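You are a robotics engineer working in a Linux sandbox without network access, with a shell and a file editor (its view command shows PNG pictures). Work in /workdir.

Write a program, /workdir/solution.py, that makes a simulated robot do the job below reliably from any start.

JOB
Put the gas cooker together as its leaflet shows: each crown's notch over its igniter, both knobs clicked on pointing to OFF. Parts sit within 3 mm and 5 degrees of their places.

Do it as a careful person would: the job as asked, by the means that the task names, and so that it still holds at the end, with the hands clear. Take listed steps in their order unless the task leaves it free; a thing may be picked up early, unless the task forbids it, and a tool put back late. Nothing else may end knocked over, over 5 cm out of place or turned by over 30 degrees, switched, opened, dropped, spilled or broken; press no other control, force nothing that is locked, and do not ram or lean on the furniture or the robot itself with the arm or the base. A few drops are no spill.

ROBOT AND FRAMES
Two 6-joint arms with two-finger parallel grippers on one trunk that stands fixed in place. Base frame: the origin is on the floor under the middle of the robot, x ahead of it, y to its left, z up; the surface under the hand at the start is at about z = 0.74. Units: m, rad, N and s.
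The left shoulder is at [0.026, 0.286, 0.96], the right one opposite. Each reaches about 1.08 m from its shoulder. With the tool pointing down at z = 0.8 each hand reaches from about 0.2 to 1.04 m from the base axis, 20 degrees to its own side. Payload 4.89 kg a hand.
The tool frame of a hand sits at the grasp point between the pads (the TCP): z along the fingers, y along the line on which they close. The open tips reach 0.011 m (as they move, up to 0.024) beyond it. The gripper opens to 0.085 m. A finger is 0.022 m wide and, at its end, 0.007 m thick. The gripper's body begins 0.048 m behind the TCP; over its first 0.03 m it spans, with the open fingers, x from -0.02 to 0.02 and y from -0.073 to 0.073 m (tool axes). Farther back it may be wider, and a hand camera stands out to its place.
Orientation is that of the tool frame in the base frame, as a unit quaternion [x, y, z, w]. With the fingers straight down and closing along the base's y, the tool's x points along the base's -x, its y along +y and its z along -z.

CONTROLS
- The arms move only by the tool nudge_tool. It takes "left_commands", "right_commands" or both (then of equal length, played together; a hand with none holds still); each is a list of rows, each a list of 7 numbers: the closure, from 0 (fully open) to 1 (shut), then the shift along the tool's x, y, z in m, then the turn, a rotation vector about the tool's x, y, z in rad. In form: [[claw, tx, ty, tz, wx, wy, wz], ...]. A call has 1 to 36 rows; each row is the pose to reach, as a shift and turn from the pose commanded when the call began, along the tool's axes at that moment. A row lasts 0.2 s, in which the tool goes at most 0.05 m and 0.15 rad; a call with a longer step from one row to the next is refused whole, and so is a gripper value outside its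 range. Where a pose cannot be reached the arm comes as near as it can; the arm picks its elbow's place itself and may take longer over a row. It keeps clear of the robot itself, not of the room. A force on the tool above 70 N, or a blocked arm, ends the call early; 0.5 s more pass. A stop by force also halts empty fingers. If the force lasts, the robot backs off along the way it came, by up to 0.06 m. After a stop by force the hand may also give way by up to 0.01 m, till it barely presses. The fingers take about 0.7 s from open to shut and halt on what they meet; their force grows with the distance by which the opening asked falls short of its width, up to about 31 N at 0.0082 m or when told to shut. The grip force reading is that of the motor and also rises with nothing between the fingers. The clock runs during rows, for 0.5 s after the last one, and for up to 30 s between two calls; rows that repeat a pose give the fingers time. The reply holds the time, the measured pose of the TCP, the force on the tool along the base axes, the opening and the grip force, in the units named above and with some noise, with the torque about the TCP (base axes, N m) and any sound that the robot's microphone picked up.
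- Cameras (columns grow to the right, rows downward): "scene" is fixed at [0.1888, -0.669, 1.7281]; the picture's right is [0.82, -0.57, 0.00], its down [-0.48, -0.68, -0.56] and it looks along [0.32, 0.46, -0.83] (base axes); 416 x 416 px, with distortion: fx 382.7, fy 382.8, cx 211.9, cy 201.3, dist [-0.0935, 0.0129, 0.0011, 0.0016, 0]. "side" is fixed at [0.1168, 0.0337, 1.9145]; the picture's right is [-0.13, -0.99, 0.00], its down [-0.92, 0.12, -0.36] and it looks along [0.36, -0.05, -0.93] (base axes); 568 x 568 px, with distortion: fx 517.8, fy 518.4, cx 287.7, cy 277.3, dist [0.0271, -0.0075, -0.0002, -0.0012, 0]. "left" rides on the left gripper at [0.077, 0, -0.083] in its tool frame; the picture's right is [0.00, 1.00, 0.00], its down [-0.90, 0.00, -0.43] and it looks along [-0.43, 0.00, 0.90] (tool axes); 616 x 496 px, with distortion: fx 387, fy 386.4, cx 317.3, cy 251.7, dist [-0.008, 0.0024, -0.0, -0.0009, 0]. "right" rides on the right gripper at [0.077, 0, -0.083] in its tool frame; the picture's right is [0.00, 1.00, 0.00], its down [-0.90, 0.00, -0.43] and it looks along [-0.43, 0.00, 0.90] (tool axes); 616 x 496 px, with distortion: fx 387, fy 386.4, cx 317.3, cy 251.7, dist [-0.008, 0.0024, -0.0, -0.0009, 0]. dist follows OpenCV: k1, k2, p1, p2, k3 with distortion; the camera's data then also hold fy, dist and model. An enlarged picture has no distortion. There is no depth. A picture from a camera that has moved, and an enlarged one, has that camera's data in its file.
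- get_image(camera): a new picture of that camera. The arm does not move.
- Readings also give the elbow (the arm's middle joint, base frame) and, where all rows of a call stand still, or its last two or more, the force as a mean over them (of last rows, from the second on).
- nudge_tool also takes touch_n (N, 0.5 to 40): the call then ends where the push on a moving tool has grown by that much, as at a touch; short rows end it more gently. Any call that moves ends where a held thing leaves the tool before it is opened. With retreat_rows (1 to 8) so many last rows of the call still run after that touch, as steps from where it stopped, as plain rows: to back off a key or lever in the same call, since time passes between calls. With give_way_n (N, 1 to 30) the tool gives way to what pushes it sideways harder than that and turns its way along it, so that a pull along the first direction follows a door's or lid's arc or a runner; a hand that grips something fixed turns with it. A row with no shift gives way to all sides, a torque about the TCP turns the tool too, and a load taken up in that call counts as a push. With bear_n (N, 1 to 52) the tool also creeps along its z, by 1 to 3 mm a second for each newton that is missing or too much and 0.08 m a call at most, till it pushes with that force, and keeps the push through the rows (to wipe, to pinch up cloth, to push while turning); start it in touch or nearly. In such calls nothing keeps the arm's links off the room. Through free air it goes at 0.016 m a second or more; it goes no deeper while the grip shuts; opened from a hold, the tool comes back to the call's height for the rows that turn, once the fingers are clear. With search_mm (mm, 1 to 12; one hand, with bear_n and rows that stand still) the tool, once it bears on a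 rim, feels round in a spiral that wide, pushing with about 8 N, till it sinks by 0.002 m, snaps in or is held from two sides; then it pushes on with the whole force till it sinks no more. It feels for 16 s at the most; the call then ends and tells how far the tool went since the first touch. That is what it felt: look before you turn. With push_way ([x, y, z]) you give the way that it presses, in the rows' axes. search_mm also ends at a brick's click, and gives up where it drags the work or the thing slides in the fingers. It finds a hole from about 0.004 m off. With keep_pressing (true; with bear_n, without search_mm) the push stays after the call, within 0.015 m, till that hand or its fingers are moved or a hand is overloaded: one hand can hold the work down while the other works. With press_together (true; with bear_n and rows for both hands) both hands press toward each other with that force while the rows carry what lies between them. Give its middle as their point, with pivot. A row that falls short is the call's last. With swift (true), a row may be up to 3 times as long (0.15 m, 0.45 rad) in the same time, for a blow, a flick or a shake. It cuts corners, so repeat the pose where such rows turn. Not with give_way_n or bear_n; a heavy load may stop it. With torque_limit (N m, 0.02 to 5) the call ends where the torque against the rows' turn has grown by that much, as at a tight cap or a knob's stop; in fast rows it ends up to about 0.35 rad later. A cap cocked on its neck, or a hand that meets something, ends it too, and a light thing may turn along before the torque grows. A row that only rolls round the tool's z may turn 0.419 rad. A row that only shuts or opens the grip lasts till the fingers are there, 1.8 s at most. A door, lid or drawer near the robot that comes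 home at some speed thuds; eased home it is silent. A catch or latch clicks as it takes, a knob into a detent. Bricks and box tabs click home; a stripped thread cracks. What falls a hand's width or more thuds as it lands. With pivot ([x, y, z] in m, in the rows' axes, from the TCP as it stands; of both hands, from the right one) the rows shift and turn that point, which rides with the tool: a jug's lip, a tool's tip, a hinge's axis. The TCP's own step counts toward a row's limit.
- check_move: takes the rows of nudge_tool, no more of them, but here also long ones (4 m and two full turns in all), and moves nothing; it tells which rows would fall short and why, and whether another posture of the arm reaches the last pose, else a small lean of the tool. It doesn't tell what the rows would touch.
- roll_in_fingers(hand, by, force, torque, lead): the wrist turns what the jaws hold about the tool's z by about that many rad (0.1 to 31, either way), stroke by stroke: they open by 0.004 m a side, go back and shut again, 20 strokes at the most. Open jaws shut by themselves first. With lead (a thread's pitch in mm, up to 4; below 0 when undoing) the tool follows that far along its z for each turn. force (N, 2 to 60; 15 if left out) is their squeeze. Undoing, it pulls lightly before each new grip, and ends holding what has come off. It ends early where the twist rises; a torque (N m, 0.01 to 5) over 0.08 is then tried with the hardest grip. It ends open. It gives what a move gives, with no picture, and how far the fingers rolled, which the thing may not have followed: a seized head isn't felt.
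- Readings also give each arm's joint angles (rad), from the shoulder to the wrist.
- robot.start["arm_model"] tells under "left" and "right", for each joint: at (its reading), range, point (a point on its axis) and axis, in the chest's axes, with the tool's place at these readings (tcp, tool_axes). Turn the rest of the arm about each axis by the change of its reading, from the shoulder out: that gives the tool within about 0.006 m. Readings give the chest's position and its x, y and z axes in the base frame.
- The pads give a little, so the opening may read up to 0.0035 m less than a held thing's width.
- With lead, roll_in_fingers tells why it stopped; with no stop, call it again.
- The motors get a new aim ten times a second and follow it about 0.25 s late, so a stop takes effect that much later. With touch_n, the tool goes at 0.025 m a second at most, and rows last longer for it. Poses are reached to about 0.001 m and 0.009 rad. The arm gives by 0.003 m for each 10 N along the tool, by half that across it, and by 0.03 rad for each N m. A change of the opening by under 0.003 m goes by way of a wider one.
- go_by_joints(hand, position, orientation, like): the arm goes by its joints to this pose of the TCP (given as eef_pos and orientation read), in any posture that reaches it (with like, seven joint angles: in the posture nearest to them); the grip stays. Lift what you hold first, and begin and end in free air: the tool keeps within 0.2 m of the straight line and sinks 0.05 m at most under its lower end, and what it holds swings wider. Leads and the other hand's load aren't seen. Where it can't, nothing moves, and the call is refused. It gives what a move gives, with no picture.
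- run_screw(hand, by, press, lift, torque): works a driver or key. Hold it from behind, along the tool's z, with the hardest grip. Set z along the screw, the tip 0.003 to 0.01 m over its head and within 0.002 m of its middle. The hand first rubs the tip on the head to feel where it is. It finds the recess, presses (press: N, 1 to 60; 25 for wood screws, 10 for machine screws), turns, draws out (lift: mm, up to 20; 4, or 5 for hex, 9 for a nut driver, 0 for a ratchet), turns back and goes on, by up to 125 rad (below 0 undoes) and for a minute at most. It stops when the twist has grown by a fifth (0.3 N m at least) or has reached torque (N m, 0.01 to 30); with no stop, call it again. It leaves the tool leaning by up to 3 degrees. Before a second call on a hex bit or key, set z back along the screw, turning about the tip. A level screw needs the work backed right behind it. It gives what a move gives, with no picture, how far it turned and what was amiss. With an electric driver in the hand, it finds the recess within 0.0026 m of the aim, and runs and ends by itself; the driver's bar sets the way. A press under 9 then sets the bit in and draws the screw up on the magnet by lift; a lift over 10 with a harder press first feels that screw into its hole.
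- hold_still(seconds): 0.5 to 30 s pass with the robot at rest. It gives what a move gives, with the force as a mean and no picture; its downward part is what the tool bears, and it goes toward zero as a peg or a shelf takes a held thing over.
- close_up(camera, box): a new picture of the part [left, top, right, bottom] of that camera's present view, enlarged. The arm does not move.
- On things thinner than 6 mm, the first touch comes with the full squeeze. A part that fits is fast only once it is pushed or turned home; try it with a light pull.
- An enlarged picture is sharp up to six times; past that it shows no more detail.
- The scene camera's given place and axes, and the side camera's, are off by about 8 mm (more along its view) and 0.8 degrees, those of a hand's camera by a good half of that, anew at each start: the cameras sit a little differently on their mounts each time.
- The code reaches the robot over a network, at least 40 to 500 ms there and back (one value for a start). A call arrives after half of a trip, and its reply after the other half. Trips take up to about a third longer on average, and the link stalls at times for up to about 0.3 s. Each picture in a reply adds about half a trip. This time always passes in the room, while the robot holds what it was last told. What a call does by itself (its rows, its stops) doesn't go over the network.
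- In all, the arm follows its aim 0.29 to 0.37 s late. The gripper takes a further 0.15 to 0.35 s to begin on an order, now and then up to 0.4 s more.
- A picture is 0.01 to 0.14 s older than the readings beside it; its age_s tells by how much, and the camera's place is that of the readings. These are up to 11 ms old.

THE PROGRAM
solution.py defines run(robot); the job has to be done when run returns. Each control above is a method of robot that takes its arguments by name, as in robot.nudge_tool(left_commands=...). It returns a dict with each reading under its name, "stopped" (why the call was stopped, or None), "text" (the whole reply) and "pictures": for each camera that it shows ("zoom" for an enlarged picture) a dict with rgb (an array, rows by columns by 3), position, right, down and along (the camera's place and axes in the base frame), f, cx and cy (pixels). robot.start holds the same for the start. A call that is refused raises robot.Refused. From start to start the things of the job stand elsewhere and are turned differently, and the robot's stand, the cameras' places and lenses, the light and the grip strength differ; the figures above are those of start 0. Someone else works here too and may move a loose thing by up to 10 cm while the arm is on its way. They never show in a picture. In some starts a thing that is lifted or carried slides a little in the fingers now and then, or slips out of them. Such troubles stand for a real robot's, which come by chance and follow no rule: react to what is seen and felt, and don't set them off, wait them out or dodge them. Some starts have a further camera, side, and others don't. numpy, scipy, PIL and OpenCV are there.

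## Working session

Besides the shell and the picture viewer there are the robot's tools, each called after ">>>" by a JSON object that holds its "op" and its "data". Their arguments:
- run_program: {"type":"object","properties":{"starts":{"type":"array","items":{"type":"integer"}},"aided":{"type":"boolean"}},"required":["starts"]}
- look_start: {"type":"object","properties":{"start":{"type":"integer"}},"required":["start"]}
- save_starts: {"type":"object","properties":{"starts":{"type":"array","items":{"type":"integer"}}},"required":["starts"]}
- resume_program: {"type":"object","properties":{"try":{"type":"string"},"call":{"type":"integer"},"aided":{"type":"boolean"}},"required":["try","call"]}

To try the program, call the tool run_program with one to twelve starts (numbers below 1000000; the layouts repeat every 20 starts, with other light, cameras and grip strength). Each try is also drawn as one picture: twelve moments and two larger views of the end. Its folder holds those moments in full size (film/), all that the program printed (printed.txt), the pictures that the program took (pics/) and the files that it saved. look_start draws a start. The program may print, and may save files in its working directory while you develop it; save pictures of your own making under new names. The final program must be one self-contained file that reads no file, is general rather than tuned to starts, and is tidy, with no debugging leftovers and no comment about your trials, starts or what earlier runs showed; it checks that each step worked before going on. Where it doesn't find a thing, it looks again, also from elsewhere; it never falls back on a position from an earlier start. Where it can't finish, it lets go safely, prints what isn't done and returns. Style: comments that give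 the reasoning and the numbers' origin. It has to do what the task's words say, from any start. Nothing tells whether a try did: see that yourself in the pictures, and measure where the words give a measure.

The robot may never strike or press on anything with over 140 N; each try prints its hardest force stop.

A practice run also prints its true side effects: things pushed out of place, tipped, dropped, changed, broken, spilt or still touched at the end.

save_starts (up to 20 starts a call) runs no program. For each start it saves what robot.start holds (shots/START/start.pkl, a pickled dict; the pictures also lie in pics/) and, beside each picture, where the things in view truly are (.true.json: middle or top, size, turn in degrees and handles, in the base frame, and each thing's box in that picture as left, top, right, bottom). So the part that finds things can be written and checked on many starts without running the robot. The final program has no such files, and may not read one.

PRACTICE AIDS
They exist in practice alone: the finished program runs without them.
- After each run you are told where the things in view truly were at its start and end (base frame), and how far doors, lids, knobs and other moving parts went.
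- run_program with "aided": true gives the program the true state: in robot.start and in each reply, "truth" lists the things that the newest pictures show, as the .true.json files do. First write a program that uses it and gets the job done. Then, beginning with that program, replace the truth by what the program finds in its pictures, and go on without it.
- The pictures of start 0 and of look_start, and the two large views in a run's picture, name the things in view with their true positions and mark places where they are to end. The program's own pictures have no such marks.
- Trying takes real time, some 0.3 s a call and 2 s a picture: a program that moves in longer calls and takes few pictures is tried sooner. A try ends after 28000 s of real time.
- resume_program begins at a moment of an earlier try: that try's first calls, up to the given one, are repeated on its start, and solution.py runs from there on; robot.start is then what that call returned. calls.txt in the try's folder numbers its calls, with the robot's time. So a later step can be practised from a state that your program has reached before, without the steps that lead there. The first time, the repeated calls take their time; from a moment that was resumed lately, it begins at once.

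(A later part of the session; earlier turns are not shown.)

>>> {"op": "run_program", "data": {"starts": [7432,15433,23434,31435,48436,56437,64438,72439,80440,98441,106442,214443]}}

```text
start 7432: the program ran to its end; ended at 544 s after 256 calls; force stops 0; side effects: none; picture: runs/034_start7432/film.png
truly, at the start (base frame, m): cooker body middle [0.654, -0.07, 0.788], turned -90.0 degrees; large drip pan middle [0.595, -0.504, 0.756], turned 27.0 degrees; large burner crown middle [0.49, -0.329, 0.76], turned -60.0 degrees; large cooker ring cap middle [0.639, -0.317, 0.756], turned -90.0 degrees; square cooker grid middle [0.782, -0.495, 0.772], turned -10.0 degrees; small drip pan middle [0.535, 0.383, 0.756], turned -162.0 degrees; small burner crown middle [0.84, 0.118, 0.752], turned -27.0 degrees; small cooker ring cap middle [0.639, 0.177, 0.756], turned -90.0 degrees; square cooker grid middle [0.752, 0.387, 0.772], turned 64.0 degrees; gas knob middle [0.831, -0.099, 0.754], turned 134.0 degrees; gas knob middle [0.72, 0.182, 0.762], turned -51.0 degrees; parts board middle [0.654, -0.402, 0.744], turned -90.0 degrees; parts board middle [0.654, 0.262, 0.744], turned -90.0 degrees
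truly, at the end (base frame, m): cooker body middle [0.654, -0.07, 0.788], turned -90.0 degrees; large drip pan middle [0.678, 0.022, 0.81], turned 72.0 degrees; large burner crown middle [0.678, 0.022, 0.826], turned 180.0 degrees; large cooker ring cap middle [0.679, 0.022, 0.839], turned -4.0 degrees; square cooker grid middle [0.678, -0.161, 0.83], turned -90.0 degrees; small drip pan middle [0.679, -0.162, 0.81], turned 139.0 degrees; small burner crown middle [0.678, -0.162, 0.826], turned 180.0 degrees; small cooker ring cap middle [0.678, -0.162, 0.839], turned -75.0 degrees; square cooker grid middle [0.679, 0.023, 0.83], turned 0.0 degrees; gas knob middle [0.555, -0.162, 0.818], turned -90.0 degrees; gas knob middle [0.555, 0.022, 0.818], turned -90.0 degrees; parts board middle [0.654, 0.262, 0.744], turned -90.0 degrees; parts board middle [0.654, -0.402, 0.744], turned -90.0 degrees
The cooker is put together.

start 15433: the program ran to its end; ended at 545 s after 262 calls; force stops 0; side effects: none; picture: runs/034_start15433/film.png
truly, at the start (base frame, m): cooker body middle [0.504, -0.07, 0.788], turned -90.0 degrees; large drip pan middle [0.389, -0.487, 0.756], turned -123.0 degrees; large burner crown middle [0.327, -0.328, 0.756], turned -97.0 degrees; large cooker ring cap middle [0.489, -0.317, 0.756], turned -90.0 degrees; square cooker grid middle [0.639, -0.496, 0.772], turned -58.0 degrees; small drip pan middle [0.416, 0.393, 0.756], turned 113.0 degrees; small burner crown middle [0.301, -0.122, 0.752], turned -169.0 degrees; small cooker ring cap middle [0.538, 0.158, 0.756], turned 87.0 degrees; square cooker grid middle [0.594, 0.385, 0.772], turned 72.0 degrees; gas knob middle [0.569, -0.335, 0.762], turned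 38.0 degrees; gas knob middle [0.692, 0.227, 0.762], turned -134.0 degrees; parts board middle [0.532, 0.265, 0.744], turned -91.0 degrees; parts board middle [0.504, -0.402, 0.744], turned -90.0 degrees; gas cooker leaflet middle [0.819, -0.104, 0.873], turned -95.0 degrees
truly, at the end (base frame, m): cooker body middle [0.504, -0.07, 0.788], turned -90.0 degrees; large drip pan middle [0.529, 0.022, 0.81], turned -63.0 degrees; large burner crown middle [0.528, 0.023, 0.826], turned 180.0 degrees; large cooker ring cap middle [0.527, 0.023, 0.839], turned 3.0 degrees; square cooker grid middle [0.529, -0.161, 0.83], turned -90.0 degrees; small drip pan middle [0.527, -0.163, 0.81], turned 68.0 degrees; small burner crown middle [0.528, -0.163, 0.826], turned 180.0 degrees; small cooker ring cap middle [0.529, -0.163, 0.839], turned 135.0 degrees; square cooker grid middle [0.527, 0.021, 0.83], turned -180.0 degrees; gas knob middle [0.405, -0.162, 0.818], turned -90.0 degrees; gas knob middle [0.405, 0.022, 0.818], turned -90.0 degrees; parts board middle [0.504, -0.402, 0.744], turned -90.0 degrees; parts board middle [0.532, 0.265, 0.744], turned -91.0 degrees
The cooker is put together.

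start 23434: the program ran to its end; ended at 457 s after 237 calls; force stops 0; side effects: none; picture: runs/034_start23434/film.png
truly, at the start (base frame, m): cooker body middle [0.554, -0.07, 0.788], turned -90.0 degrees; large drip pan middle [0.434, -0.532, 0.756], turned -38.0 degrees; large burner crown middle [0.421, -0.388, 0.76], turned 28.0 degrees; large cooker ring cap middle [0.556, -0.355, 0.756], turned -172.0 degrees; square cooker grid middle [0.671, -0.491, 0.772], turned -86.0 degrees; small drip pan middle [0.454, 0.383, 0.756], turned -60.0 degrees; small burner crown middle [0.453, 0.205, 0.76], turned -100.0 degrees; small cooker ring cap middle [0.58, 0.239, 0.756], turned -2.0 degrees; square cooker grid middle [0.642, 0.377, 0.772], turned -122.0 degrees; gas knob middle [0.671, -0.347, 0.762], turned 86.0 degrees; gas knob middle [0.733, -0.051, 0.754], turned 6.0 degrees; parts board middle [0.554, -0.414, 0.744], turned -86.0 degrees; parts board middle [0.567, 0.264, 0.744], turned -90.0 degrees
truly, at the end (base frame, m): cooker body middle [0.554, -0.07, 0.788], turned -90.0 degrees; large drip pan middle [0.579, 0.022, 0.81], turned 23.0 degrees; large burner crown middle [0.577, 0.022, 0.826], turned -180.0 degrees; large cooker ring cap middle [0.577, 0.021, 0.839], turned -126.0 degrees; square cooker grid middle [0.578, -0.162, 0.83], turned -90.0 degrees; small drip pan middle [0.579, -0.162, 0.81], turned -106.0 degrees; small burner crown middle [0.578, -0.162, 0.826], turned 180.0 degrees; small cooker ring cap middle [0.579, -0.162, 0.839], turned -32.0 degrees; square cooker grid middle [0.578, 0.022, 0.83], turned 0.0 degrees; gas knob middle [0.455, -0.162, 0.818], turned -90.0 degrees; gas knob middle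 [0.455, 0.022, 0.818], turned -90.0 degrees; parts board middle [0.554, -0.414, 0.744], turned -86.0 degrees; parts board middle [0.567, 0.264, 0.744], turned -90.0 degrees
The cooker is put together.

start 31435: the program ran to its end; ended at 557 s after 302 calls; force stops 0; side effects: none; picture: runs/034_start31435/film.png
truly, at the start (base frame, m): cooker body middle [0.55, 0.062, 0.788], turned 180.0 degrees; large drip pan middle [0.441, -0.431, 0.756], turned 102.0 degrees; large burner crown middle [0.431, -0.232, 0.76], turned -36.0 degrees; large cooker ring cap middle [0.539, -0.217, 0.756], turned -90.0 degrees; square cooker grid middle [0.692, -0.336, 0.776], turned -42.0 degrees; small drip pan middle [0.474, 0.474, 0.756], turned -178.0 degrees; small burner crown middle [0.491, 0.362, 0.76], turned -66.0 degrees; small cooker ring cap middle [0.497, 0.25, 0.756], turned -156.0 degrees; square cooker grid middle [0.7, 0.418, 0.772], turned -98.0 degrees; gas knob middle [0.512, -0.112, 0.754], turned -82.0 degrees; gas knob middle [0.694, 0.286, 0.762], turned 132.0 degrees; parts board middle [0.561, 0.364, 0.744], turned -91.0 degrees; parts board middle [0.554, -0.302, 0.744], turned -90.0 degrees
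truly, at the end (base frame, m): cooker body middle [0.55, 0.062, 0.788], turned 180.0 degrees; large drip pan middle [0.643, 0.038, 0.81], turned 147.0 degrees; large burner crown middle [0.641, 0.038, 0.826], turned 92.0 degrees; large cooker ring cap middle [0.641, 0.037, 0.839], turned -73.0 degrees; square cooker grid middle [0.643, 0.038, 0.83], turned -90.0 degrees; small drip pan middle [0.458, 0.038, 0.81], turned 122.0 degrees; small burner crown middle [0.459, 0.038, 0.826], turned 90.0 degrees; small cooker ring cap middle [0.459, 0.038, 0.839], turned -111.0 degrees; square cooker grid middle [0.457, 0.038, 0.83], turned -180.0 degrees; gas knob middle [0.458, 0.161, 0.818], turned 180.0 degrees; gas knob middle [0.642, 0.161, 0.818], turned 180.0 degrees; parts board middle [0.554, -0.302, 0.744], turned -90.0 degrees; parts board middle [0.561, 0.364, 0.744], turned -91.0 degrees
Trouble: the large cap slipped out of the fingers.
Trouble: the grid slipped out of the fingers.
Trouble: the knob slipped out of the fingers.
The cooker is put together.

start 48436: the program ran to its end; ended at 515 s after 275 calls; force stops 0; side effects: none; picture: runs/034_start48436/film.png
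truly, at the start (base frame, m): cooker body middle [0.556, -0.068, 0.788], turned 8.0 degrees; large drip pan middle [0.477, -0.473, 0.756], turned -113.0 degrees; large burner crown middle [0.425, -0.328, 0.76], turned -124.0 degrees; large cooker ring cap middle [0.57, -0.315, 0.756], turned -92.0 degrees; square cooker grid middle [0.705, -0.521, 0.772], turned -168.0 degrees; small drip pan middle [0.417, 0.422, 0.756], turned -127.0 degrees; small burner crown middle [0.612, 0.178, 0.76], turned 62.0 degrees; small cooker ring cap middle [0.403, 0.307, 0.756], turned -156.0 degrees; square cooker grid middle [0.664, 0.344, 0.772], turned -96.0 degrees; gas knob middle [0.711, -0.312, 0.762], turned -171.0 degrees; gas knob middle [0.519, 0.358, 0.762], turned -73.0 degrees; parts board middle [0.557, 0.298, 0.744], turned -96.0 degrees; parts board middle [0.583, -0.401, 0.744], turned -92.0 degrees; gas cooker leaflet middle [0.877, -0.061, 0.873], turned -90.0 degrees
truly, at the end (base frame, m): cooker body middle [0.556, -0.068, 0.788], turned 8.0 degrees; large drip pan middle [0.462, -0.057, 0.81], turned -46.0 degrees; large burner crown middle [0.462, -0.057, 0.826], turned -82.0 degrees; large cooker ring cap middle [0.462, -0.058, 0.839], turned -68.0 degrees; square cooker grid middle [0.645, -0.031, 0.83], turned -172.0 degrees; small drip pan middle [0.644, -0.031, 0.81], turned 161.0 degrees; small burner crown middle [0.644, -0.031, 0.826], turned -82.0 degrees; small cooker ring cap middle [0.644, -0.031, 0.839], turned -175.0 degrees; square cooker grid middle [0.462, -0.058, 0.83], turned -82.0 degrees; gas knob middle [0.479, -0.179, 0.818], turned 8.0 degrees; gas knob middle [0.661, -0.153, 0.818], turned 8.0 degrees; parts board middle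 [0.557, 0.298, 0.744], turned -96.0 degrees; parts board middle [0.583, -0.401, 0.744], turned -92.0 degrees
Trouble: the small cap slipped out of the fingers.
The cooker is put together.

start 56437: the program ran to its end; ended at 517 s after 259 calls; force stops 0; side effects: none; picture: runs/034_start56437/film.png
truly, at the start (base frame, m): cooker body middle [0.554, -0.07, 0.788], turned -90.0 degrees; large drip pan middle [0.413, -0.479, 0.756], turned 81.0 degrees; large burner crown middle [0.528, -0.482, 0.76], turned 63.0 degrees; large cooker ring cap middle [0.385, -0.365, 0.753], turned 142.0 degrees; square cooker grid middle [0.7, -0.499, 0.772], turned 142.0 degrees; small drip pan middle [0.504, 0.387, 0.756], turned -73.0 degrees; small burner crown middle [0.466, 0.2, 0.76], turned -11.0 degrees; small cooker ring cap middle [0.562, 0.175, 0.756], turned -39.0 degrees; square cooker grid middle [0.676, 0.385, 0.772], turned -96.0 degrees; gas knob middle [0.672, -0.327, 0.762], turned -13.0 degrees; gas knob middle [0.635, 0.207, 0.762], turned 97.0 degrees; parts board middle [0.557, -0.426, 0.744], turned -93.0 degrees; parts board middle [0.546, 0.27, 0.744], turned -91.0 degrees; gas cooker leaflet middle [0.866, -0.044, 0.873], turned -91.0 degrees
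truly, at the end (base frame, m): cooker body middle [0.554, -0.07, 0.788], turned -90.0 degrees; large drip pan middle [0.578, 0.021, 0.81], turned 126.0 degrees; large burner crown middle [0.577, 0.022, 0.826], turned -179.0 degrees; large cooker ring cap middle [0.576, 0.022, 0.839], turned 168.0 degrees; square cooker grid middle [0.577, -0.162, 0.83], turned 90.0 degrees; small drip pan middle [0.577, -0.162, 0.81], turned -118.0 degrees; small burner crown middle [0.578, -0.163, 0.826], turned 179.0 degrees; small cooker ring cap middle [0.578, -0.163, 0.839], turned -24.0 degrees; square cooker grid middle [0.578, 0.022, 0.83], turned 0.0 degrees; gas knob middle [0.455, -0.162, 0.818], turned -90.0 degrees; gas knob middle [0.455, 0.022, 0.818], turned -90.0 degrees; parts board middle [0.546, 0.27, 0.744], turned -91.0 degrees; parts board middle [0.557, -0.426, 0.744], turned -93.0 degrees
The cooker is put together.

start 64438: the program ran to its end; ended at 449 s after 240 calls; force stops 0; side effects: none; picture: runs/034_start64438/film.png
truly, at the start (base frame, m): cooker body middle [0.604, 0.03, 0.788], turned -90.0 degrees; large drip pan middle [0.478, -0.466, 0.755], turned -20.0 degrees; large burner crown middle [0.478, -0.256, 0.76], turned -137.0 degrees; large cooker ring cap middle [0.612, -0.401, 0.756], turned -171.0 degrees; square cooker grid middle [0.758, -0.36, 0.772], turned 175.0 degrees; small drip pan middle [0.477, 0.503, 0.755], turned 39.0 degrees; small burner crown middle [0.495, 0.306, 0.76], turned -110.0 degrees; small cooker ring cap middle [0.73, 0.274, 0.756], turned 89.0 degrees; square cooker grid middle [0.731, 0.483, 0.772], turned 135.0 degrees; gas knob middle [0.425, -0.115, 0.754], turned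 -165.0 degrees; gas knob middle [0.553, 0.399, 0.762], turned -174.0 degrees; parts board middle [0.611, 0.371, 0.744], turned -87.0 degrees; parts board middle [0.598, -0.326, 0.744], turned -82.0 degrees
truly, at the end (base frame, m): cooker body middle [0.604, 0.03, 0.788], turned -90.0 degrees; large drip pan middle [0.628, 0.121, 0.81], turned 40.0 degrees; large burner crown middle [0.628, 0.122, 0.826], turned 180.0 degrees; large cooker ring cap middle [0.629, 0.122, 0.839], turned -126.0 degrees; square cooker grid middle [0.628, -0.062, 0.83], turned -90.0 degrees; small drip pan middle [0.627, -0.061, 0.81], turned -11.0 degrees; small burner crown middle [0.628, -0.062, 0.826], turned -180.0 degrees; small cooker ring cap middle [0.628, -0.062, 0.839], turned 29.0 degrees; square cooker grid middle [0.628, 0.122, 0.83], turned -90.0 degrees; gas knob middle [0.505, 0.122, 0.818], turned -90.0 degrees; gas knob middle [0.505, -0.062, 0.818], turned -90.0 degrees; parts board middle [0.598, -0.326, 0.744], turned -82.0 degrees; parts board middle [0.611, 0.371, 0.744], turned -87.0 degrees
Trouble: the small crown is no longer where it was seen.
The cooker is put together.

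start 72439: the program ran to its end; ended at 622 s after 290 calls; force stops 0; side effects: none; picture: runs/034_start72439/film.png
truly, at the start (base frame, m): cooker body middle [0.604, -0.07, 0.788], turned -90.0 degrees; large drip pan middle [0.519, -0.508, 0.756], turned 19.0 degrees; large burner crown middle [0.494, -0.317, 0.76], turned -145.0 degrees; large cooker ring cap middle [0.589, -0.317, 0.756], turned -90.0 degrees; square cooker grid middle [0.738, -0.45, 0.772], turned 78.0 degrees; small drip pan middle [0.523, 0.385, 0.756], turned -141.0 degrees; small burner crown middle [0.447, 0.172, 0.76], turned 168.0 degrees; small cooker ring cap middle [0.589, 0.177, 0.756], turned -90.0 degrees; square cooker grid middle [0.702, 0.389, 0.772], turned -143.0 degrees; gas knob middle [0.777, -0.288, 0.76], turned 1.0 degrees; gas knob middle [0.753, 0.257, 0.762], turned 3.0 degrees; parts board middle [0.604, -0.402, 0.744], turned -90.0 degrees; parts board middle [0.604, 0.262, 0.744], turned -90.0 degrees; gas cooker leaflet middle [0.936, -0.107, 0.873], turned -91.0 degrees
truly, at the end (base frame, m): cooker body middle [0.604, -0.07, 0.788], turned -90.0 degrees; large drip pan middle [0.629, 0.022, 0.81], turned 70.0 degrees; large burner crown middle [0.628, 0.022, 0.826], turned 180.0 degrees; large cooker ring cap middle [0.628, 0.022, 0.839], turned 0.0 degrees; square cooker grid middle [0.628, -0.162, 0.83], turned 90.0 degrees; small drip pan middle [0.628, -0.163, 0.81], turned 173.0 degrees; small burner crown middle [0.628, -0.162, 0.826], turned -180.0 degrees; small cooker ring cap middle [0.627, -0.162, 0.839], turned -60.0 degrees; square cooker grid middle [0.628, 0.022, 0.83], turned 180.0 degrees; gas knob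 middle [0.505, -0.162, 0.818], turned -90.0 degrees; gas knob middle [0.505, 0.022, 0.818], turned -90.0 degrees; parts board middle [0.604, 0.262, 0.744], turned -90.0 degrees; parts board middle [0.604, -0.402, 0.744], turned -90.0 degrees
Trouble: the large drip pan slipped out of the fingers.
Trouble: the grid slipped out of the fingers.
The cooker is put together.

start 80440: the program ran to its end; ended at 493 s after 268 calls; force stops 0; side effects: none; picture: runs/034_start80440/film.png
truly, at the start (base frame, m): cooker body middle [0.504, -0.07, 0.788], turned -90.0 degrees; large drip pan middle [0.413, -0.48, 0.756], turned -57.0 degrees; large burner crown middle [0.501, -0.349, 0.76], turned 137.0 degrees; large cooker ring cap middle [0.595, -0.349, 0.756], turned -21.0 degrees; square cooker grid middle [0.645, -0.504, 0.772], turned 78.0 degrees; small drip pan middle [0.382, 0.323, 0.756], turned -170.0 degrees; small burner crown middle [0.519, 0.18, 0.76], turned -26.0 degrees; small cooker ring cap middle [0.691, 0.207, 0.756], turned 80.0 degrees; square cooker grid middle [0.643, 0.394, 0.772], turned 156.0 degrees; gas knob middle [0.677, 0.039, 0.754], turned -94.0 degrees; gas knob middle [0.392, 0.201, 0.762], turned -20.0 degrees; parts board middle [0.528, 0.276, 0.744], turned -88.0 degrees; parts board middle [0.503, -0.421, 0.744], turned -93.0 degrees; gas cooker leaflet middle [0.833, -0.062, 0.873], turned -87.0 degrees
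truly, at the end (base frame, m): cooker body middle [0.504, -0.07, 0.788], turned -90.0 degrees; large drip pan middle [0.529, 0.021, 0.81], turned 1.0 degrees; large burner crown middle [0.528, 0.023, 0.826], turned 180.0 degrees; large cooker ring cap middle [0.528, 0.023, 0.839], turned 24.0 degrees; square cooker grid middle [0.528, -0.162, 0.83], turned 0.0 degrees; small drip pan middle [0.528, -0.163, 0.81], turned 160.0 degrees; small burner crown middle [0.528, -0.163, 0.826], turned -178.0 degrees; small cooker ring cap middle [0.528, -0.163, 0.839], turned 51.0 degrees; square cooker grid middle [0.528, 0.022, 0.83], turned 90.0 degrees; gas knob middle [0.405, -0.162, 0.818], turned -90.0 degrees; gas knob middle [0.405, 0.022, 0.818], turned -90.0 degrees; parts board middle [0.503, -0.421, 0.744], turned -93.0 degrees; parts board middle [0.528, 0.276, 0.744], turned -88.0 degrees
Trouble: the large drip pan is no longer where it was seen.
The cooker is put together.

start 98441: the program ran to its end; ended at 507 s after 247 calls; force stops 0; side effects: none; picture: runs/034_start98441/film.png
truly, at the start (base frame, m): cooker body middle [0.554, 0.03, 0.788], turned -90.0 degrees; large drip pan middle [0.44, -0.425, 0.756], turned -70.0 degrees; large burner crown middle [0.448, -0.238, 0.76], turned -146.0 degrees; large cooker ring cap middle [0.564, -0.249, 0.756], turned -105.0 degrees; square cooker grid middle [0.611, -0.404, 0.772], turned 83.0 degrees; small drip pan middle [0.401, 0.503, 0.756], turned 90.0 degrees; small burner crown middle [0.533, 0.459, 0.76], turned 2.0 degrees; small cooker ring cap middle [0.393, 0.332, 0.756], turned 38.0 degrees; square cooker grid middle [0.679, 0.464, 0.772], turned -99.0 degrees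; gas knob middle [0.731, -0.118, 0.754], turned 78.0 degrees; gas knob middle [0.653, 0.313, 0.762], turned -92.0 degrees; parts board middle [0.55, 0.399, 0.744], turned -88.0 degrees; parts board middle [0.556, -0.325, 0.744], turned -91.0 degrees; gas cooker leaflet middle [0.885, 0.014, 0.873], turned -91.0 degrees
truly, at the end (base frame, m): cooker body middle [0.554, 0.03, 0.788], turned -90.0 degrees; large drip pan middle [0.578, 0.121, 0.81], turned -25.0 degrees; large burner crown middle [0.578, 0.122, 0.826], turned 180.0 degrees; large cooker ring cap middle [0.579, 0.122, 0.839], turned -75.0 degrees; square cooker grid middle [0.578, -0.061, 0.83], turned 0.0 degrees; small drip pan middle [0.577, -0.062, 0.81], turned 31.0 degrees; small burner crown middle [0.577, -0.062, 0.826], turned -180.0 degrees; small cooker ring cap middle [0.577, -0.061, 0.839], turned -7.0 degrees; square cooker grid middle [0.577, 0.122, 0.83], turned 0.0 degrees; gas knob middle [0.455, -0.062, 0.818], turned -90.0 degrees; gas knob middle [0.455, 0.122, 0.818], turned -90.0 degrees; parts board middle [0.55, 0.399, 0.744], turned -88.0 degrees; parts board middle [0.556, -0.325, 0.744], turned -91.0 degrees
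The cooker is put together.

start 106442: the program ran to its end; ended at 451 s after 236 calls; force stops 0; side effects: none; picture: runs/034_start106442/film.png
truly, at the start (base frame, m): cooker body middle [0.653, -0.036, 0.788], turned 5.0 degrees; large drip pan middle [0.508, -0.463, 0.756], turned 150.0 degrees; large burner crown middle [0.743, -0.365, 0.76], turned -99.0 degrees; large cooker ring cap middle [0.639, -0.317, 0.756], turned -90.0 degrees; square cooker grid middle [0.768, -0.515, 0.772], turned 72.0 degrees; small drip pan middle [0.608, 0.399, 0.755], turned -74.0 degrees; small burner crown middle [0.519, 0.2, 0.76], turned -64.0 degrees; small cooker ring cap middle [0.603, 0.205, 0.756], turned -13.0 degrees; square cooker grid middle [0.819, 0.318, 0.772], turned 94.0 degrees; gas knob middle [0.596, -0.231, 0.754], turned 146.0 degrees; gas knob middle [0.697, 0.275, 0.762], turned -100.0 degrees; parts board middle [0.654, 0.262, 0.744], turned -90.0 degrees; parts board middle [0.654, -0.402, 0.744], turned -90.0 degrees
truly, at the end (base frame, m): cooker body middle [0.653, -0.036, 0.788], turned 5.0 degrees; large drip pan middle [0.56, -0.021, 0.81], turned -176.0 degrees; large burner crown middle [0.56, -0.021, 0.826], turned -85.0 degrees; large cooker ring cap middle [0.559, -0.021, 0.839], turned -70.0 degrees; square cooker grid middle [0.742, -0.003, 0.83], turned 95.0 degrees; small drip pan middle [0.742, -0.004, 0.81], turned -98.0 degrees; small burner crown middle [0.742, -0.004, 0.826], turned -85.0 degrees; small cooker ring cap middle [0.742, -0.004, 0.839], turned -23.0 degrees; square cooker grid middle [0.559, -0.021, 0.83], turned 95.0 degrees; gas knob middle [0.57, -0.143, 0.818], turned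 5.0 degrees; gas knob middle [0.754, -0.126, 0.818], turned 6.0 degrees; parts board middle [0.654, -0.402, 0.744], turned -90.0 degrees; parts board middle [0.654, 0.262, 0.744], turned -90.0 degrees
The cooker is put together.

start 214443: the program ran to its end; ended at 516 s after 277 calls; force stops 0; side effects: none; picture: runs/034_start214443/film.png
truly, at the start (base frame, m): cooker body middle [0.654, -0.02, 0.788], turned -90.0 degrees; large drip pan middle [0.534, -0.485, 0.756], turned -79.0 degrees; large burner crown middle [0.544, -0.267, 0.76], turned -145.0 degrees; large cooker ring cap middle [0.639, -0.267, 0.756], turned -90.0 degrees; square cooker grid middle [0.749, -0.431, 0.772], turned 94.0 degrees; small drip pan middle [0.541, 0.395, 0.756], turned 98.0 degrees; small burner crown middle [0.532, 0.243, 0.76], turned -6.0 degrees; small cooker ring cap middle [0.655, 0.265, 0.756], turned -75.0 degrees; square cooker grid middle [0.714, 0.451, 0.772], turned 112.0 degrees; gas knob middle [0.72, -0.289, 0.762], turned 78.0 degrees; gas knob middle [0.907, 0.317, 0.754], turned -166.0 degrees; parts board middle [0.673, 0.335, 0.744], turned -87.0 degrees; parts board middle [0.654, -0.352, 0.744], turned -90.0 degrees
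truly, at the end (base frame, m): cooker body middle [0.654, -0.02, 0.788], turned -90.0 degrees; large drip pan middle [0.679, 0.072, 0.81], turned -33.0 degrees; large burner crown middle [0.678, 0.073, 0.826], turned -180.0 degrees; large cooker ring cap middle [0.678, 0.072, 0.839], turned -121.0 degrees; square cooker grid middle [0.679, -0.111, 0.83], turned 90.0 degrees; small drip pan middle [0.678, -0.112, 0.81], turned 53.0 degrees; small burner crown middle [0.678, -0.112, 0.826], turned -180.0 degrees; small cooker ring cap middle [0.678, -0.111, 0.839], turned -105.0 degrees; square cooker grid middle [0.678, 0.072, 0.83], turned -180.0 degrees; gas knob middle [0.555, 0.072, 0.818], turned -90.0 degrees; gas knob middle [0.555, -0.112, 0.818], turned -90.0 degrees; parts board middle [0.654, -0.352, 0.744], turned -90.0 degrees; parts board middle [0.673, 0.335, 0.744], turned -87.0 degrees
Trouble: the large drip pan slipped out of the fingers.
Trouble: the grid slipped out of the fingers.
The cooker is put together.
```

>>> {"op": "run_program", "data": {"starts": [300444,411445,522446,633447,744448,855449,966450,177451,288452,399453]}}

```text
start 300444: the program ran to its end; ended at 516 s after 239 calls; force stops 0; side effects: none; picture: runs/035_start300444/film.png
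truly, at the start (base frame, m): cooker body middle [0.604, -0.07, 0.788], turned -90.0 degrees; large drip pan middle [0.49, -0.495, 0.756], turned -170.0 degrees; large burner crown middle [0.702, -0.394, 0.76], turned -10.0 degrees; large cooker ring cap middle [0.554, -0.379, 0.756], turned -83.0 degrees; square cooker grid middle [0.649, -0.531, 0.772], turned 1.0 degrees; small drip pan middle [0.506, 0.371, 0.756], turned -79.0 degrees; small burner crown middle [0.435, 0.22, 0.76], turned 11.0 degrees; small cooker ring cap middle [0.624, 0.219, 0.756], turned -75.0 degrees; square cooker grid middle [0.733, 0.365, 0.772], turned -36.0 degrees; gas knob middle [0.48, -0.377, 0.762], turned 2.0 degrees; gas knob middle [0.738, 0.184, 0.762], turned 168.0 degrees; parts board middle [0.604, -0.402, 0.744], turned -90.0 degrees; gas cooker leaflet middle [0.92, -0.087, 0.873], turned -96.0 degrees; parts board middle [0.598, 0.278, 0.744], turned -95.0 degrees
truly, at the end (base frame, m): cooker body middle [0.604, -0.07, 0.788], turned -90.0 degrees; large drip pan middle [0.628, 0.022, 0.81], turned -111.0 degrees; large burner crown middle [0.628, 0.022, 0.826], turned 180.0 degrees; large cooker ring cap middle [0.628, 0.021, 0.839], turned -53.0 degrees; square cooker grid middle [0.628, -0.162, 0.83], turned -90.0 degrees; small drip pan middle [0.628, -0.161, 0.81], turned -110.0 degrees; small burner crown middle [0.628, -0.162, 0.826], turned -180.0 degrees; small cooker ring cap middle [0.628, -0.162, 0.839], turned -105.0 degrees; square cooker grid middle [0.628, 0.022, 0.83], turned 90.0 degrees; gas knob middle [0.505, -0.162, 0.818], turned -90.0 degrees; gas knob middle [0.505, 0.022, 0.818], turned -90.0 degrees; parts board middle [0.598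, 0.278, 0.744], turned -95.0 degrees; parts board middle [0.604, -0.402, 0.744], turned -90.0 degrees
The cooker is put together.

start 411445: the program ran to its end; ended at 532 s after 266 calls; force stops 0; side effects: none; picture: runs/035_start411445/film.png
truly, at the start (base frame, m): cooker body middle [0.604, -0.02, 0.788], turned -90.0 degrees; large drip pan middle [0.487, -0.388, 0.756], turned -18.0 degrees; large burner crown middle [0.507, -0.267, 0.76], turned 75.0 degrees; large cooker ring cap middle [0.589, -0.267, 0.756], turned -90.0 degrees; square cooker grid middle [0.743, -0.366, 0.776], turned 142.0 degrees; small drip pan middle [0.502, 0.406, 0.756], turned -9.0 degrees; small burner crown middle [0.514, 0.273, 0.76], turned 40.0 degrees; small cooker ring cap middle [0.618, 0.27, 0.756], turned -160.0 degrees; square cooker grid middle [0.74, 0.451, 0.772], turned -70.0 degrees; gas knob middle [0.78, -0.085, 0.754], turned 89.0 degrees; gas knob middle [0.705, 0.27, 0.762], turned -178.0 degrees; parts board middle [0.604, -0.352, 0.744], turned -90.0 degrees; parts board middle [0.634, 0.342, 0.744], turned -84.0 degrees; gas cooker leaflet middle [0.934, -0.008, 0.873], turned -89.0 degrees
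truly, at the end (base frame, m): cooker body middle [0.604, -0.02, 0.788], turned -90.0 degrees; large drip pan middle [0.628, 0.071, 0.81], turned 41.0 degrees; large burner crown middle [0.629, 0.072, 0.826], turned -179.0 degrees; large cooker ring cap middle [0.629, 0.072, 0.839], turned -121.0 degrees; square cooker grid middle [0.628, -0.111, 0.83], turned 180.0 degrees; small drip pan middle [0.628, -0.113, 0.81], turned -53.0 degrees; small burner crown middle [0.628, -0.113, 0.826], turned -180.0 degrees; small cooker ring cap middle [0.629, -0.113, 0.839], turned 170.0 degrees; square cooker grid middle [0.628, 0.072, 0.83], turned 0.0 degrees; gas knob middle [0.505, -0.112, 0.818], turned -90.0 degrees; gas knob middle [0.505, 0.072, 0.818], turned -90.0 degrees; parts board middle [0.604, -0.352, 0.744], turned -90.0 degrees; parts board middle [0.634, 0.342, 0.744], turned -84.0 degrees
The cooker is put together.

start 522446: the program ran to its end; ended at 559 s after 274 calls; force stops 0; side effects: none; picture: runs/035_start522446/film.png
truly, at the start (base frame, m): cooker body middle [0.554, -0.07, 0.788], turned -90.0 degrees; large drip pan middle [0.41, -0.533, 0.754], turned -170.0 degrees; large burner crown middle [0.378, -0.329, 0.757], turned 172.0 degrees; large cooker ring cap middle [0.539, -0.317, 0.756], turned -90.0 degrees; square cooker grid middle [0.608, -0.451, 0.776], turned -76.0 degrees; small drip pan middle [0.49, 0.394, 0.756], turned -82.0 degrees; small burner crown middle [0.464, 0.172, 0.76], turned 98.0 degrees; small cooker ring cap middle [0.439, 0.29, 0.756], turned 75.0 degrees; square cooker grid middle [0.669, 0.351, 0.772], turned 122.0 degrees; gas knob middle [0.743, -0.342, 0.754], turned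 127.0 degrees; gas knob middle [0.692, 0.17, 0.762], turned -113.0 degrees; parts board middle [0.56, 0.272, 0.744], turned -92.0 degrees; parts board middle [0.554, -0.402, 0.744], turned -90.0 degrees; gas cooker leaflet middle [0.877, -0.053, 0.873], turned -91.0 degrees
truly, at the end (base frame, m): cooker body middle [0.554, -0.07, 0.788], turned -90.0 degrees; large drip pan middle [0.579, 0.022, 0.81], turned -109.0 degrees; large burner crown middle [0.577, 0.022, 0.826], turned -180.0 degrees; large cooker ring cap middle [0.578, 0.022, 0.839], turned 0.0 degrees; square cooker grid middle [0.579, -0.162, 0.83], turned -90.0 degrees; small drip pan middle [0.578, -0.162, 0.81], turned -128.0 degrees; small burner crown middle [0.577, -0.162, 0.826], turned -180.0 degrees; small cooker ring cap middle [0.577, -0.161, 0.839], turned 33.0 degrees; square cooker grid middle [0.579, 0.022, 0.83], turned 180.0 degrees; gas knob middle [0.455, -0.162, 0.818], turned -90.0 degrees; gas knob middle [0.455, 0.022, 0.818], turned -90.0 degrees; parts board middle [0.56, 0.272, 0.744], turned -92.0 degrees; parts board middle [0.554, -0.402, 0.744], turned -90.0 degrees
The cooker is put together.

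start 633447: the program ran to its end; ended at 526 s after 264 calls; force stops 0; side effects: none; picture: runs/035_start633447/film.png
truly, at the start (base frame, m): cooker body middle [0.508, 0.072, 0.788], turned -174.0 degrees; large drip pan middle [0.387, -0.393, 0.755], turned -77.0 degrees; large burner crown middle [0.36, -0.251, 0.76], turned 42.0 degrees; large cooker ring cap middle [0.536, -0.196, 0.756], turned 79.0 degrees; square cooker grid middle [0.573, -0.345, 0.772], turned 75.0 degrees; small drip pan middle [0.389, 0.521, 0.756], turned -104.0 degrees; small burner crown middle [0.455, 0.273, 0.752], turned -149.0 degrees; small cooker ring cap middle [0.533, 0.345, 0.756], turned -144.0 degrees; square cooker grid middle [0.548, 0.539, 0.772], turned 93.0 degrees; gas knob middle [0.645, -0.183, 0.762], turned -74.0 degrees; gas knob middle [0.673, 0.347, 0.762], turned -67.0 degrees; parts board middle [0.504, -0.252, 0.744], turned -90.0 degrees; parts board middle [0.521, 0.417, 0.744], turned -87.0 degrees; gas cooker leaflet middle [0.837, 0.099, 0.873], turned -91.0 degrees
truly, at the end (base frame, m): cooker body middle [0.508, 0.072, 0.788], turned -174.0 degrees; large drip pan middle [0.603, 0.057, 0.81], turned -40.0 degrees; large burner crown middle [0.602, 0.059, 0.826], turned 97.0 degrees; large cooker ring cap middle [0.602, 0.059, 0.839], turned 100.0 degrees; square cooker grid middle [0.602, 0.058, 0.83], turned 6.0 degrees; small drip pan middle [0.419, 0.038, 0.81], turned -174.0 degrees; small burner crown middle [0.419, 0.038, 0.826], turned 97.0 degrees; small cooker ring cap middle [0.419, 0.038, 0.839], turned 177.0 degrees; square cooker grid middle [0.42, 0.038, 0.83], turned 96.0 degrees; gas knob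 middle [0.406, 0.16, 0.818], turned -174.0 degrees; gas knob middle [0.588, 0.18, 0.818], turned -174.0 degrees; parts board middle [0.504, -0.252, 0.744], turned -90.0 degrees; parts board middle [0.521, 0.417, 0.744], turned -87.0 degrees
Trouble: the small drip pan slipped out of the fingers.
The cooker is put together.

start 744448: the program ran to its end; ended at 453 s after 250 calls; force stops 0; side effects: none; picture: runs/035_start744448/film.png
truly, at the start (base frame, m): cooker body middle [0.604, -0.07, 0.788], turned -90.0 degrees; large drip pan middle [0.486, -0.526, 0.756], turned -63.0 degrees; large burner crown middle [0.519, -0.324, 0.76], turned -146.0 degrees; large cooker ring cap middle [0.637, -0.36, 0.756], turned -69.0 degrees; square cooker grid middle [0.701, -0.542, 0.772], turned -14.0 degrees; small drip pan middle [0.531, 0.397, 0.756], turned -135.0 degrees; small burner crown middle [0.704, 0.223, 0.76], turned -160.0 degrees; small cooker ring cap middle [0.573, 0.219, 0.756], turned -95.0 degrees; square cooker grid middle [0.752, 0.348, 0.772], turned 82.0 degrees; gas knob middle [0.78, -0.287, 0.762], turned -42.0 degrees; gas knob middle [0.751, 0.156, 0.762], turned -24.0 degrees; parts board middle [0.612, 0.267, 0.744], turned -91.0 degrees; parts board middle [0.627, -0.412, 0.744], turned -91.0 degrees
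truly, at the end (base frame, m): cooker body middle [0.604, -0.07, 0.788], turned -90.0 degrees; large drip pan middle [0.629, 0.022, 0.81], turned -5.0 degrees; large burner crown middle [0.628, 0.021, 0.826], turned 180.0 degrees; large cooker ring cap middle [0.628, 0.021, 0.839], turned -38.0 degrees; square cooker grid middle [0.628, -0.162, 0.83], turned -90.0 degrees; small drip pan middle [0.628, -0.161, 0.81], turned -179.0 degrees; small burner crown middle [0.629, -0.162, 0.826], turned -180.0 degrees; small cooker ring cap middle [0.629, -0.161, 0.839], turned -125.0 degrees; square cooker grid middle [0.627, 0.023, 0.83], turned 180.0 degrees; gas knob middle [0.505, -0.162, 0.818], turned -90.0 degrees; gas knob middle [0.505, 0.022, 0.818], turned -90.0 degrees; parts board middle [0.612, 0.267, 0.744], turned -91.0 degrees; parts board middle [0.627, -0.412, 0.744], turned -91.0 degrees
The cooker is put together.

start 855449: the program ran to its end; ended at 520 s after 266 calls; force stops 0; side effects: none; picture: runs/035_start855449/film.png
truly, at the start (base frame, m): cooker body middle [0.604, 0.03, 0.788], turned -90.0 degrees; large drip pan middle [0.513, -0.421, 0.756], turned 125.0 degrees; large burner crown middle [0.454, -0.259, 0.76], turned -25.0 degrees; large cooker ring cap middle [0.592, -0.254, 0.756], turned 22.0 degrees; square cooker grid middle [0.722, -0.398, 0.772], turned -158.0 degrees; small drip pan middle [0.472, 0.399, 0.756], turned 167.0 degrees; small burner crown middle [0.428, 0.262, 0.755], turned 4.0 degrees; small cooker ring cap middle [0.632, 0.319, 0.756], turned -128.0 degrees; square cooker grid middle [0.735, 0.48, 0.772], turned -178.0 degrees; gas knob middle [0.782, -0.225, 0.754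], turned 26.0 degrees; gas knob middle [0.779, 0.275, 0.759], turned 65.0 degrees; parts board middle [0.604, 0.362, 0.744], turned -90.0 degrees; parts board middle [0.604, -0.33, 0.744], turned -84.0 degrees
truly, at the end (base frame, m): cooker body middle [0.604, 0.03, 0.788], turned -90.0 degrees; large drip pan middle [0.629, 0.122, 0.81], turned 172.0 degrees; large burner crown middle [0.628, 0.121, 0.826], turned -179.0 degrees; large cooker ring cap middle [0.627, 0.121, 0.839], turned 53.0 degrees; square cooker grid middle [0.629, -0.062, 0.83], turned 90.0 degrees; small drip pan middle [0.628, -0.063, 0.81], turned 123.0 degrees; small burner crown middle [0.629, -0.062, 0.826], turned -180.0 degrees; small cooker ring cap middle [0.629, -0.062, 0.839], turned -157.0 degrees; square cooker grid middle [0.627, 0.122, 0.83], turned -90.0 degrees; gas knob middle [0.505, 0.122, 0.818], turned -90.0 degrees; gas knob middle [0.505, -0.062, 0.818], turned -90.0 degrees; parts board middle [0.604, -0.33, 0.744], turned -84.0 degrees; parts board middle [0.604, 0.362, 0.744], turned -90.0 degrees
The cooker is put together.

start 966450: the program ran to its end; ended at 478 s after 250 calls; force stops 0; side effects: none; picture: runs/035_start966450/film.png
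truly, at the start (base frame, m): cooker body middle [0.504, -0.07, 0.788], turned -90.0 degrees; large drip pan middle [0.423, -0.559, 0.756], turned 21.0 degrees; large burner crown middle [0.403, -0.391, 0.76], turned 21.0 degrees; large cooker ring cap middle [0.549, -0.338, 0.756], turned 165.0 degrees; square cooker grid middle [0.664, -0.492, 0.772], turned 0.0 degrees; small drip pan middle [0.406, 0.421, 0.756], turned 175.0 degrees; small burner crown middle [0.652, 0.223, 0.76], turned 75.0 degrees; small cooker ring cap middle [0.433, 0.249, 0.756], turned -105.0 degrees; square cooker grid middle [0.569, 0.439, 0.772], turned 19.0 degrees; gas knob middle [0.665, -0.349, 0.762], turned -164.0 degrees; gas knob middle [0.681, 0.093, 0.754], turned -103.0 degrees; parts board middle [0.513, -0.425, 0.744], turned -87.0 degrees; parts board middle [0.496, 0.299, 0.744], turned -87.0 degrees; gas cooker leaflet middle [0.836, -0.11, 0.873], turned -90.0 degrees
truly, at the end (base frame, m): cooker body middle [0.504, -0.07, 0.788], turned -90.0 degrees; large drip pan middle [0.529, 0.021, 0.81], turned 111.0 degrees; large burner crown middle [0.528, 0.022, 0.826], turned -180.0 degrees; large cooker ring cap middle [0.528, 0.022, 0.839], turned -150.0 degrees; square cooker grid middle [0.528, -0.161, 0.83], turned 0.0 degrees; small drip pan middle [0.528, -0.163, 0.81], turned 129.0 degrees; small burner crown middle [0.528, -0.162, 0.826], turned -180.0 degrees; small cooker ring cap middle [0.529, -0.162, 0.839], turned -135.0 degrees; square cooker grid middle [0.527, 0.022, 0.83], turned 90.0 degrees; gas knob middle [0.405, -0.162, 0.818], turned -90.0 degrees; gas knob middle [0.405, 0.022, 0.818], turned -90.0 degrees; parts board middle [0.496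, 0.299, 0.744], turned -87.0 degrees; parts board middle [0.513, -0.425, 0.744], turned -87.0 degrees
The cooker is put together.

start 177451: the program ran to its end; ended at 493 s after 270 calls; force stops 0; side effects: none; picture: runs/035_start177451/film.png
truly, at the start (base frame, m): cooker body middle [0.504, -0.07, 0.788], turned -90.0 degrees; large drip pan middle [0.363, -0.458, 0.756], turned -149.0 degrees; large burner crown middle [0.519, -0.42, 0.76], turned 25.0 degrees; large cooker ring cap middle [0.685, -0.119, 0.748], turned 93.0 degrees; square cooker grid middle [0.662, -0.461, 0.772], turned -110.0 degrees; small drip pan middle [0.397, 0.354, 0.756], turned 141.0 degrees; small burner crown middle [0.325, 0.169, 0.755], turned 59.0 degrees; small cooker ring cap middle [0.69, -0.015, 0.748], turned 80.0 degrees; square cooker grid middle [0.596, 0.358, 0.772], turned 18.0 degrees; gas knob middle [0.534, -0.324, 0.762], turned -140.0 degrees; gas knob middle [0.489, 0.171, 0.762], turned 48.0 degrees; parts board middle [0.504, 0.262, 0.744], turned -90.0 degrees; parts board middle [0.504, -0.402, 0.744], turned -90.0 degrees; gas cooker leaflet middle [0.835, -0.08, 0.873], turned -91.0 degrees
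truly, at the end (base frame, m): cooker body middle [0.504, -0.07, 0.788], turned -90.0 degrees; large drip pan middle [0.529, 0.022, 0.81], turned -89.0 degrees; large burner crown middle [0.528, 0.022, 0.826], turned -180.0 degrees; large cooker ring cap middle [0.527, 0.022, 0.839], turned 127.0 degrees; square cooker grid middle [0.527, -0.162, 0.83], turned -90.0 degrees; small drip pan middle [0.528, -0.161, 0.81], turned 96.0 degrees; small burner crown middle [0.528, -0.163, 0.826], turned 180.0 degrees; small cooker ring cap middle [0.527, -0.163, 0.839], turned 35.0 degrees; square cooker grid middle [0.528, 0.022, 0.83], turned 90.0 degrees; gas knob middle [0.405, -0.162, 0.818], turned -90.0 degrees; gas knob middle [0.405, 0.022, 0.818], turned -90.0 degrees; parts board middle [0.504, 0.262, 0.744], turned -90.0 degrees; parts board middle [0.504, -0.402, 0.744], turned -90.0 degrees
Trouble: the grid slipped out of the fingers.
The cooker is put together.

start 288452: the program ran to its end; ended at 657 s after 288 calls; force stops 0; side effects: none; picture: runs/035_start288452/film.png
truly, at the start (base frame, m): cooker body middle [0.654, -0.07, 0.788], turned -90.0 degrees; large drip pan middle [0.595, -0.504, 0.756], turned 27.0 degrees; large burner crown middle [0.49, -0.329, 0.76], turned -60.0 degrees; large cooker ring cap middle [0.639, -0.317, 0.756], turned -90.0 degrees; square cooker grid middle [0.782, -0.495, 0.772], turned -10.0 degrees; small drip pan middle [0.535, 0.383, 0.756], turned -162.0 degrees; small burner crown middle [0.84, 0.118, 0.752], turned -27.0 degrees; small cooker ring cap middle [0.639, 0.177, 0.756], turned -90.0 degrees; square cooker grid middle [0.752, 0.387, 0.772], turned 64.0 degrees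; gas knob middle [0.831, -0.099, 0.754], turned 134.0 degrees; gas knob middle [0.72, 0.182, 0.762], turned -51.0 degrees; parts board middle [0.654, -0.402, 0.744], turned -90.0 degrees; parts board middle [0.654, 0.262, 0.744], turned -90.0 degrees
truly, at the end (base frame, m): cooker body middle [0.654, -0.07, 0.788], turned -90.0 degrees; large drip pan middle [0.678, 0.022, 0.81], turned 72.0 degrees; large burner crown middle [0.678, 0.022, 0.826], turned -180.0 degrees; large cooker ring cap middle [0.677, 0.022, 0.839], turned 0.0 degrees; square cooker grid middle [0.678, -0.161, 0.83], turned -90.0 degrees; small drip pan middle [0.679, -0.162, 0.81], turned 136.0 degrees; small burner crown middle [0.679, -0.162, 0.826], turned 179.0 degrees; small cooker ring cap middle [0.679, -0.161, 0.839], turned -58.0 degrees; square cooker grid middle [0.678, 0.022, 0.83], turned 0.0 degrees; gas knob middle [0.555, -0.162, 0.818], turned -90.0 degrees; gas knob middle [0.555, 0.022, 0.818], turned -90.0 degrees; parts board middle [0.654, 0.262, 0.744], turned -90.0 degrees; parts board middle [0.654, -0.402, 0.744], turned -90.0 degrees
Trouble: the large crown slipped out of the fingers.
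Trouble: the grid slipped out of the fingers.
Trouble: the knob is no longer where it was seen.
The cooker is put together.

start 399453: the program ran to its end; ended at 511 s after 258 calls; force stops 0; side effects: none; picture: runs/035_start399453/film.png
truly, at the start (base frame, m): cooker body middle [0.504, -0.07, 0.788], turned -90.0 degrees; large drip pan middle [0.389, -0.487, 0.756], turned -123.0 degrees; large burner crown middle [0.327, -0.328, 0.756], turned -97.0 degrees; large cooker ring cap middle [0.489, -0.317, 0.756], turned -90.0 degrees; square cooker grid middle [0.64, -0.496, 0.772], turned -58.0 degrees; small drip pan middle [0.416, 0.393, 0.756], turned 113.0 degrees; small burner crown middle [0.301, -0.122, 0.752], turned -169.0 degrees; small cooker ring cap middle [0.538, 0.158, 0.756], turned 88.0 degrees; square cooker grid middle [0.594, 0.385, 0.772], turned 72.0 degrees; gas knob middle [0.569, -0.335, 0.762], turned 38.0 degrees; gas knob middle [0.692, 0.228, 0.762], turned -134.0 degrees; parts board middle [0.532, 0.266, 0.744], turned -91.0 degrees; parts board middle [0.504, -0.402, 0.744], turned -90.0 degrees; gas cooker leaflet middle [0.819, -0.104, 0.873], turned -95.0 degrees
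truly, at the end (base frame, m): cooker body middle [0.504, -0.07, 0.788], turned -90.0 degrees; large drip pan middle [0.529, 0.022, 0.81], turned -62.0 degrees; large burner crown middle [0.528, 0.022, 0.826], turned -180.0 degrees; large cooker ring cap middle [0.527, 0.022, 0.839], turned 1.0 degrees; square cooker grid middle [0.528, -0.162, 0.83], turned -90.0 degrees; small drip pan middle [0.527, -0.162, 0.81], turned 68.0 degrees; small burner crown middle [0.528, -0.162, 0.826], turned 180.0 degrees; small cooker ring cap middle [0.527, -0.162, 0.839], turned 132.0 degrees; square cooker grid middle [0.528, 0.022, 0.83], turned -180.0 degrees; gas knob middle [0.405, -0.162, 0.818], turned -90.0 degrees; gas knob middle [0.405, 0.022, 0.818], turned -90.0 degrees; parts board middle [0.504, -0.402, 0.744], turned -90.0 degrees; parts board middle [0.532, 0.266, 0.744], turned -91.0 degrees
The cooker is put together.
```

View /workdir/runs/035_start633447/film.png

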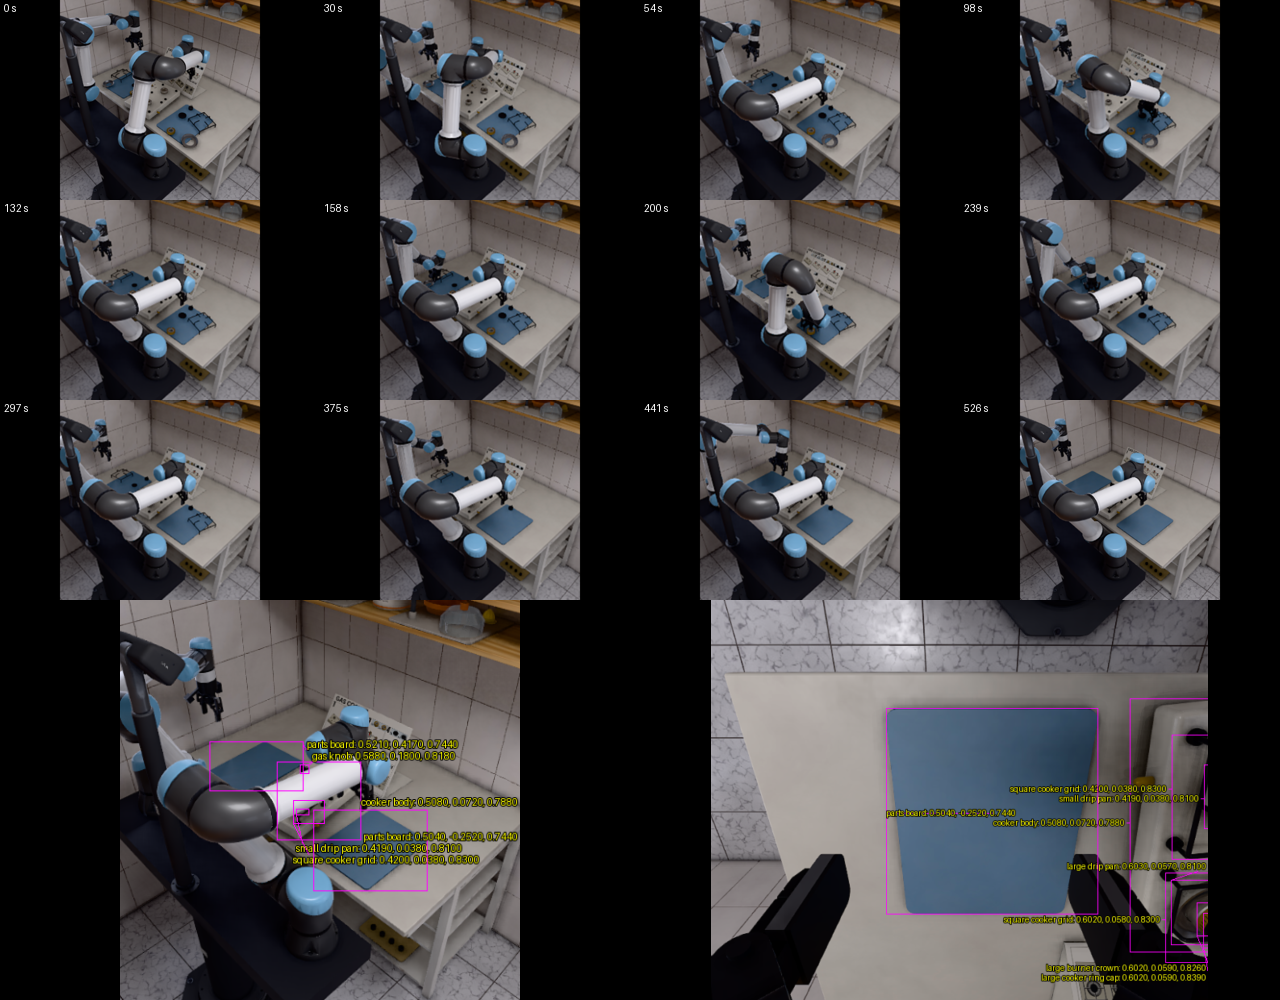

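```bash
cd /workdir && for d in runs/03[2-5]_*; do cmp -s $d/solution.py solution.py || echo "differs $d"; done; cp solution.py final_v2.py
echo tries $(ls -d runs/03[2-5]_* | wc -l) done $(grep -l "The cooker is put together" runs/03[2-5]_*/printed.txt | wc -l)
echo slips $(cat runs/03[2-5]_*/printed.txt | grep -c slipped) in $(grep -l slipped runs/03[2-5]_*/printed.txt | wc -l)
cat runs/03[2-5]_*/printed.txt | sed -E 's/(large |small )?(drip pan|crown|cap|grid|knob)/X/' | sort | uniq -c
grep -nE "open\(|pickle|truth|note\(|imwrite|start [0-9]|trial|TODO" solution.py; grep -n "Refused" solution.py
```

```text
tries 45 done 45
slips 24 in 14
     45 The cooker is put together.
      5 Trouble: the X is no longer where it was seen.
     24 Trouble: the X slipped out of the fingers.
      4 Trouble: the fingers did not close on the X as expected.
1070:        except self.robot.Refused as refusal:
```

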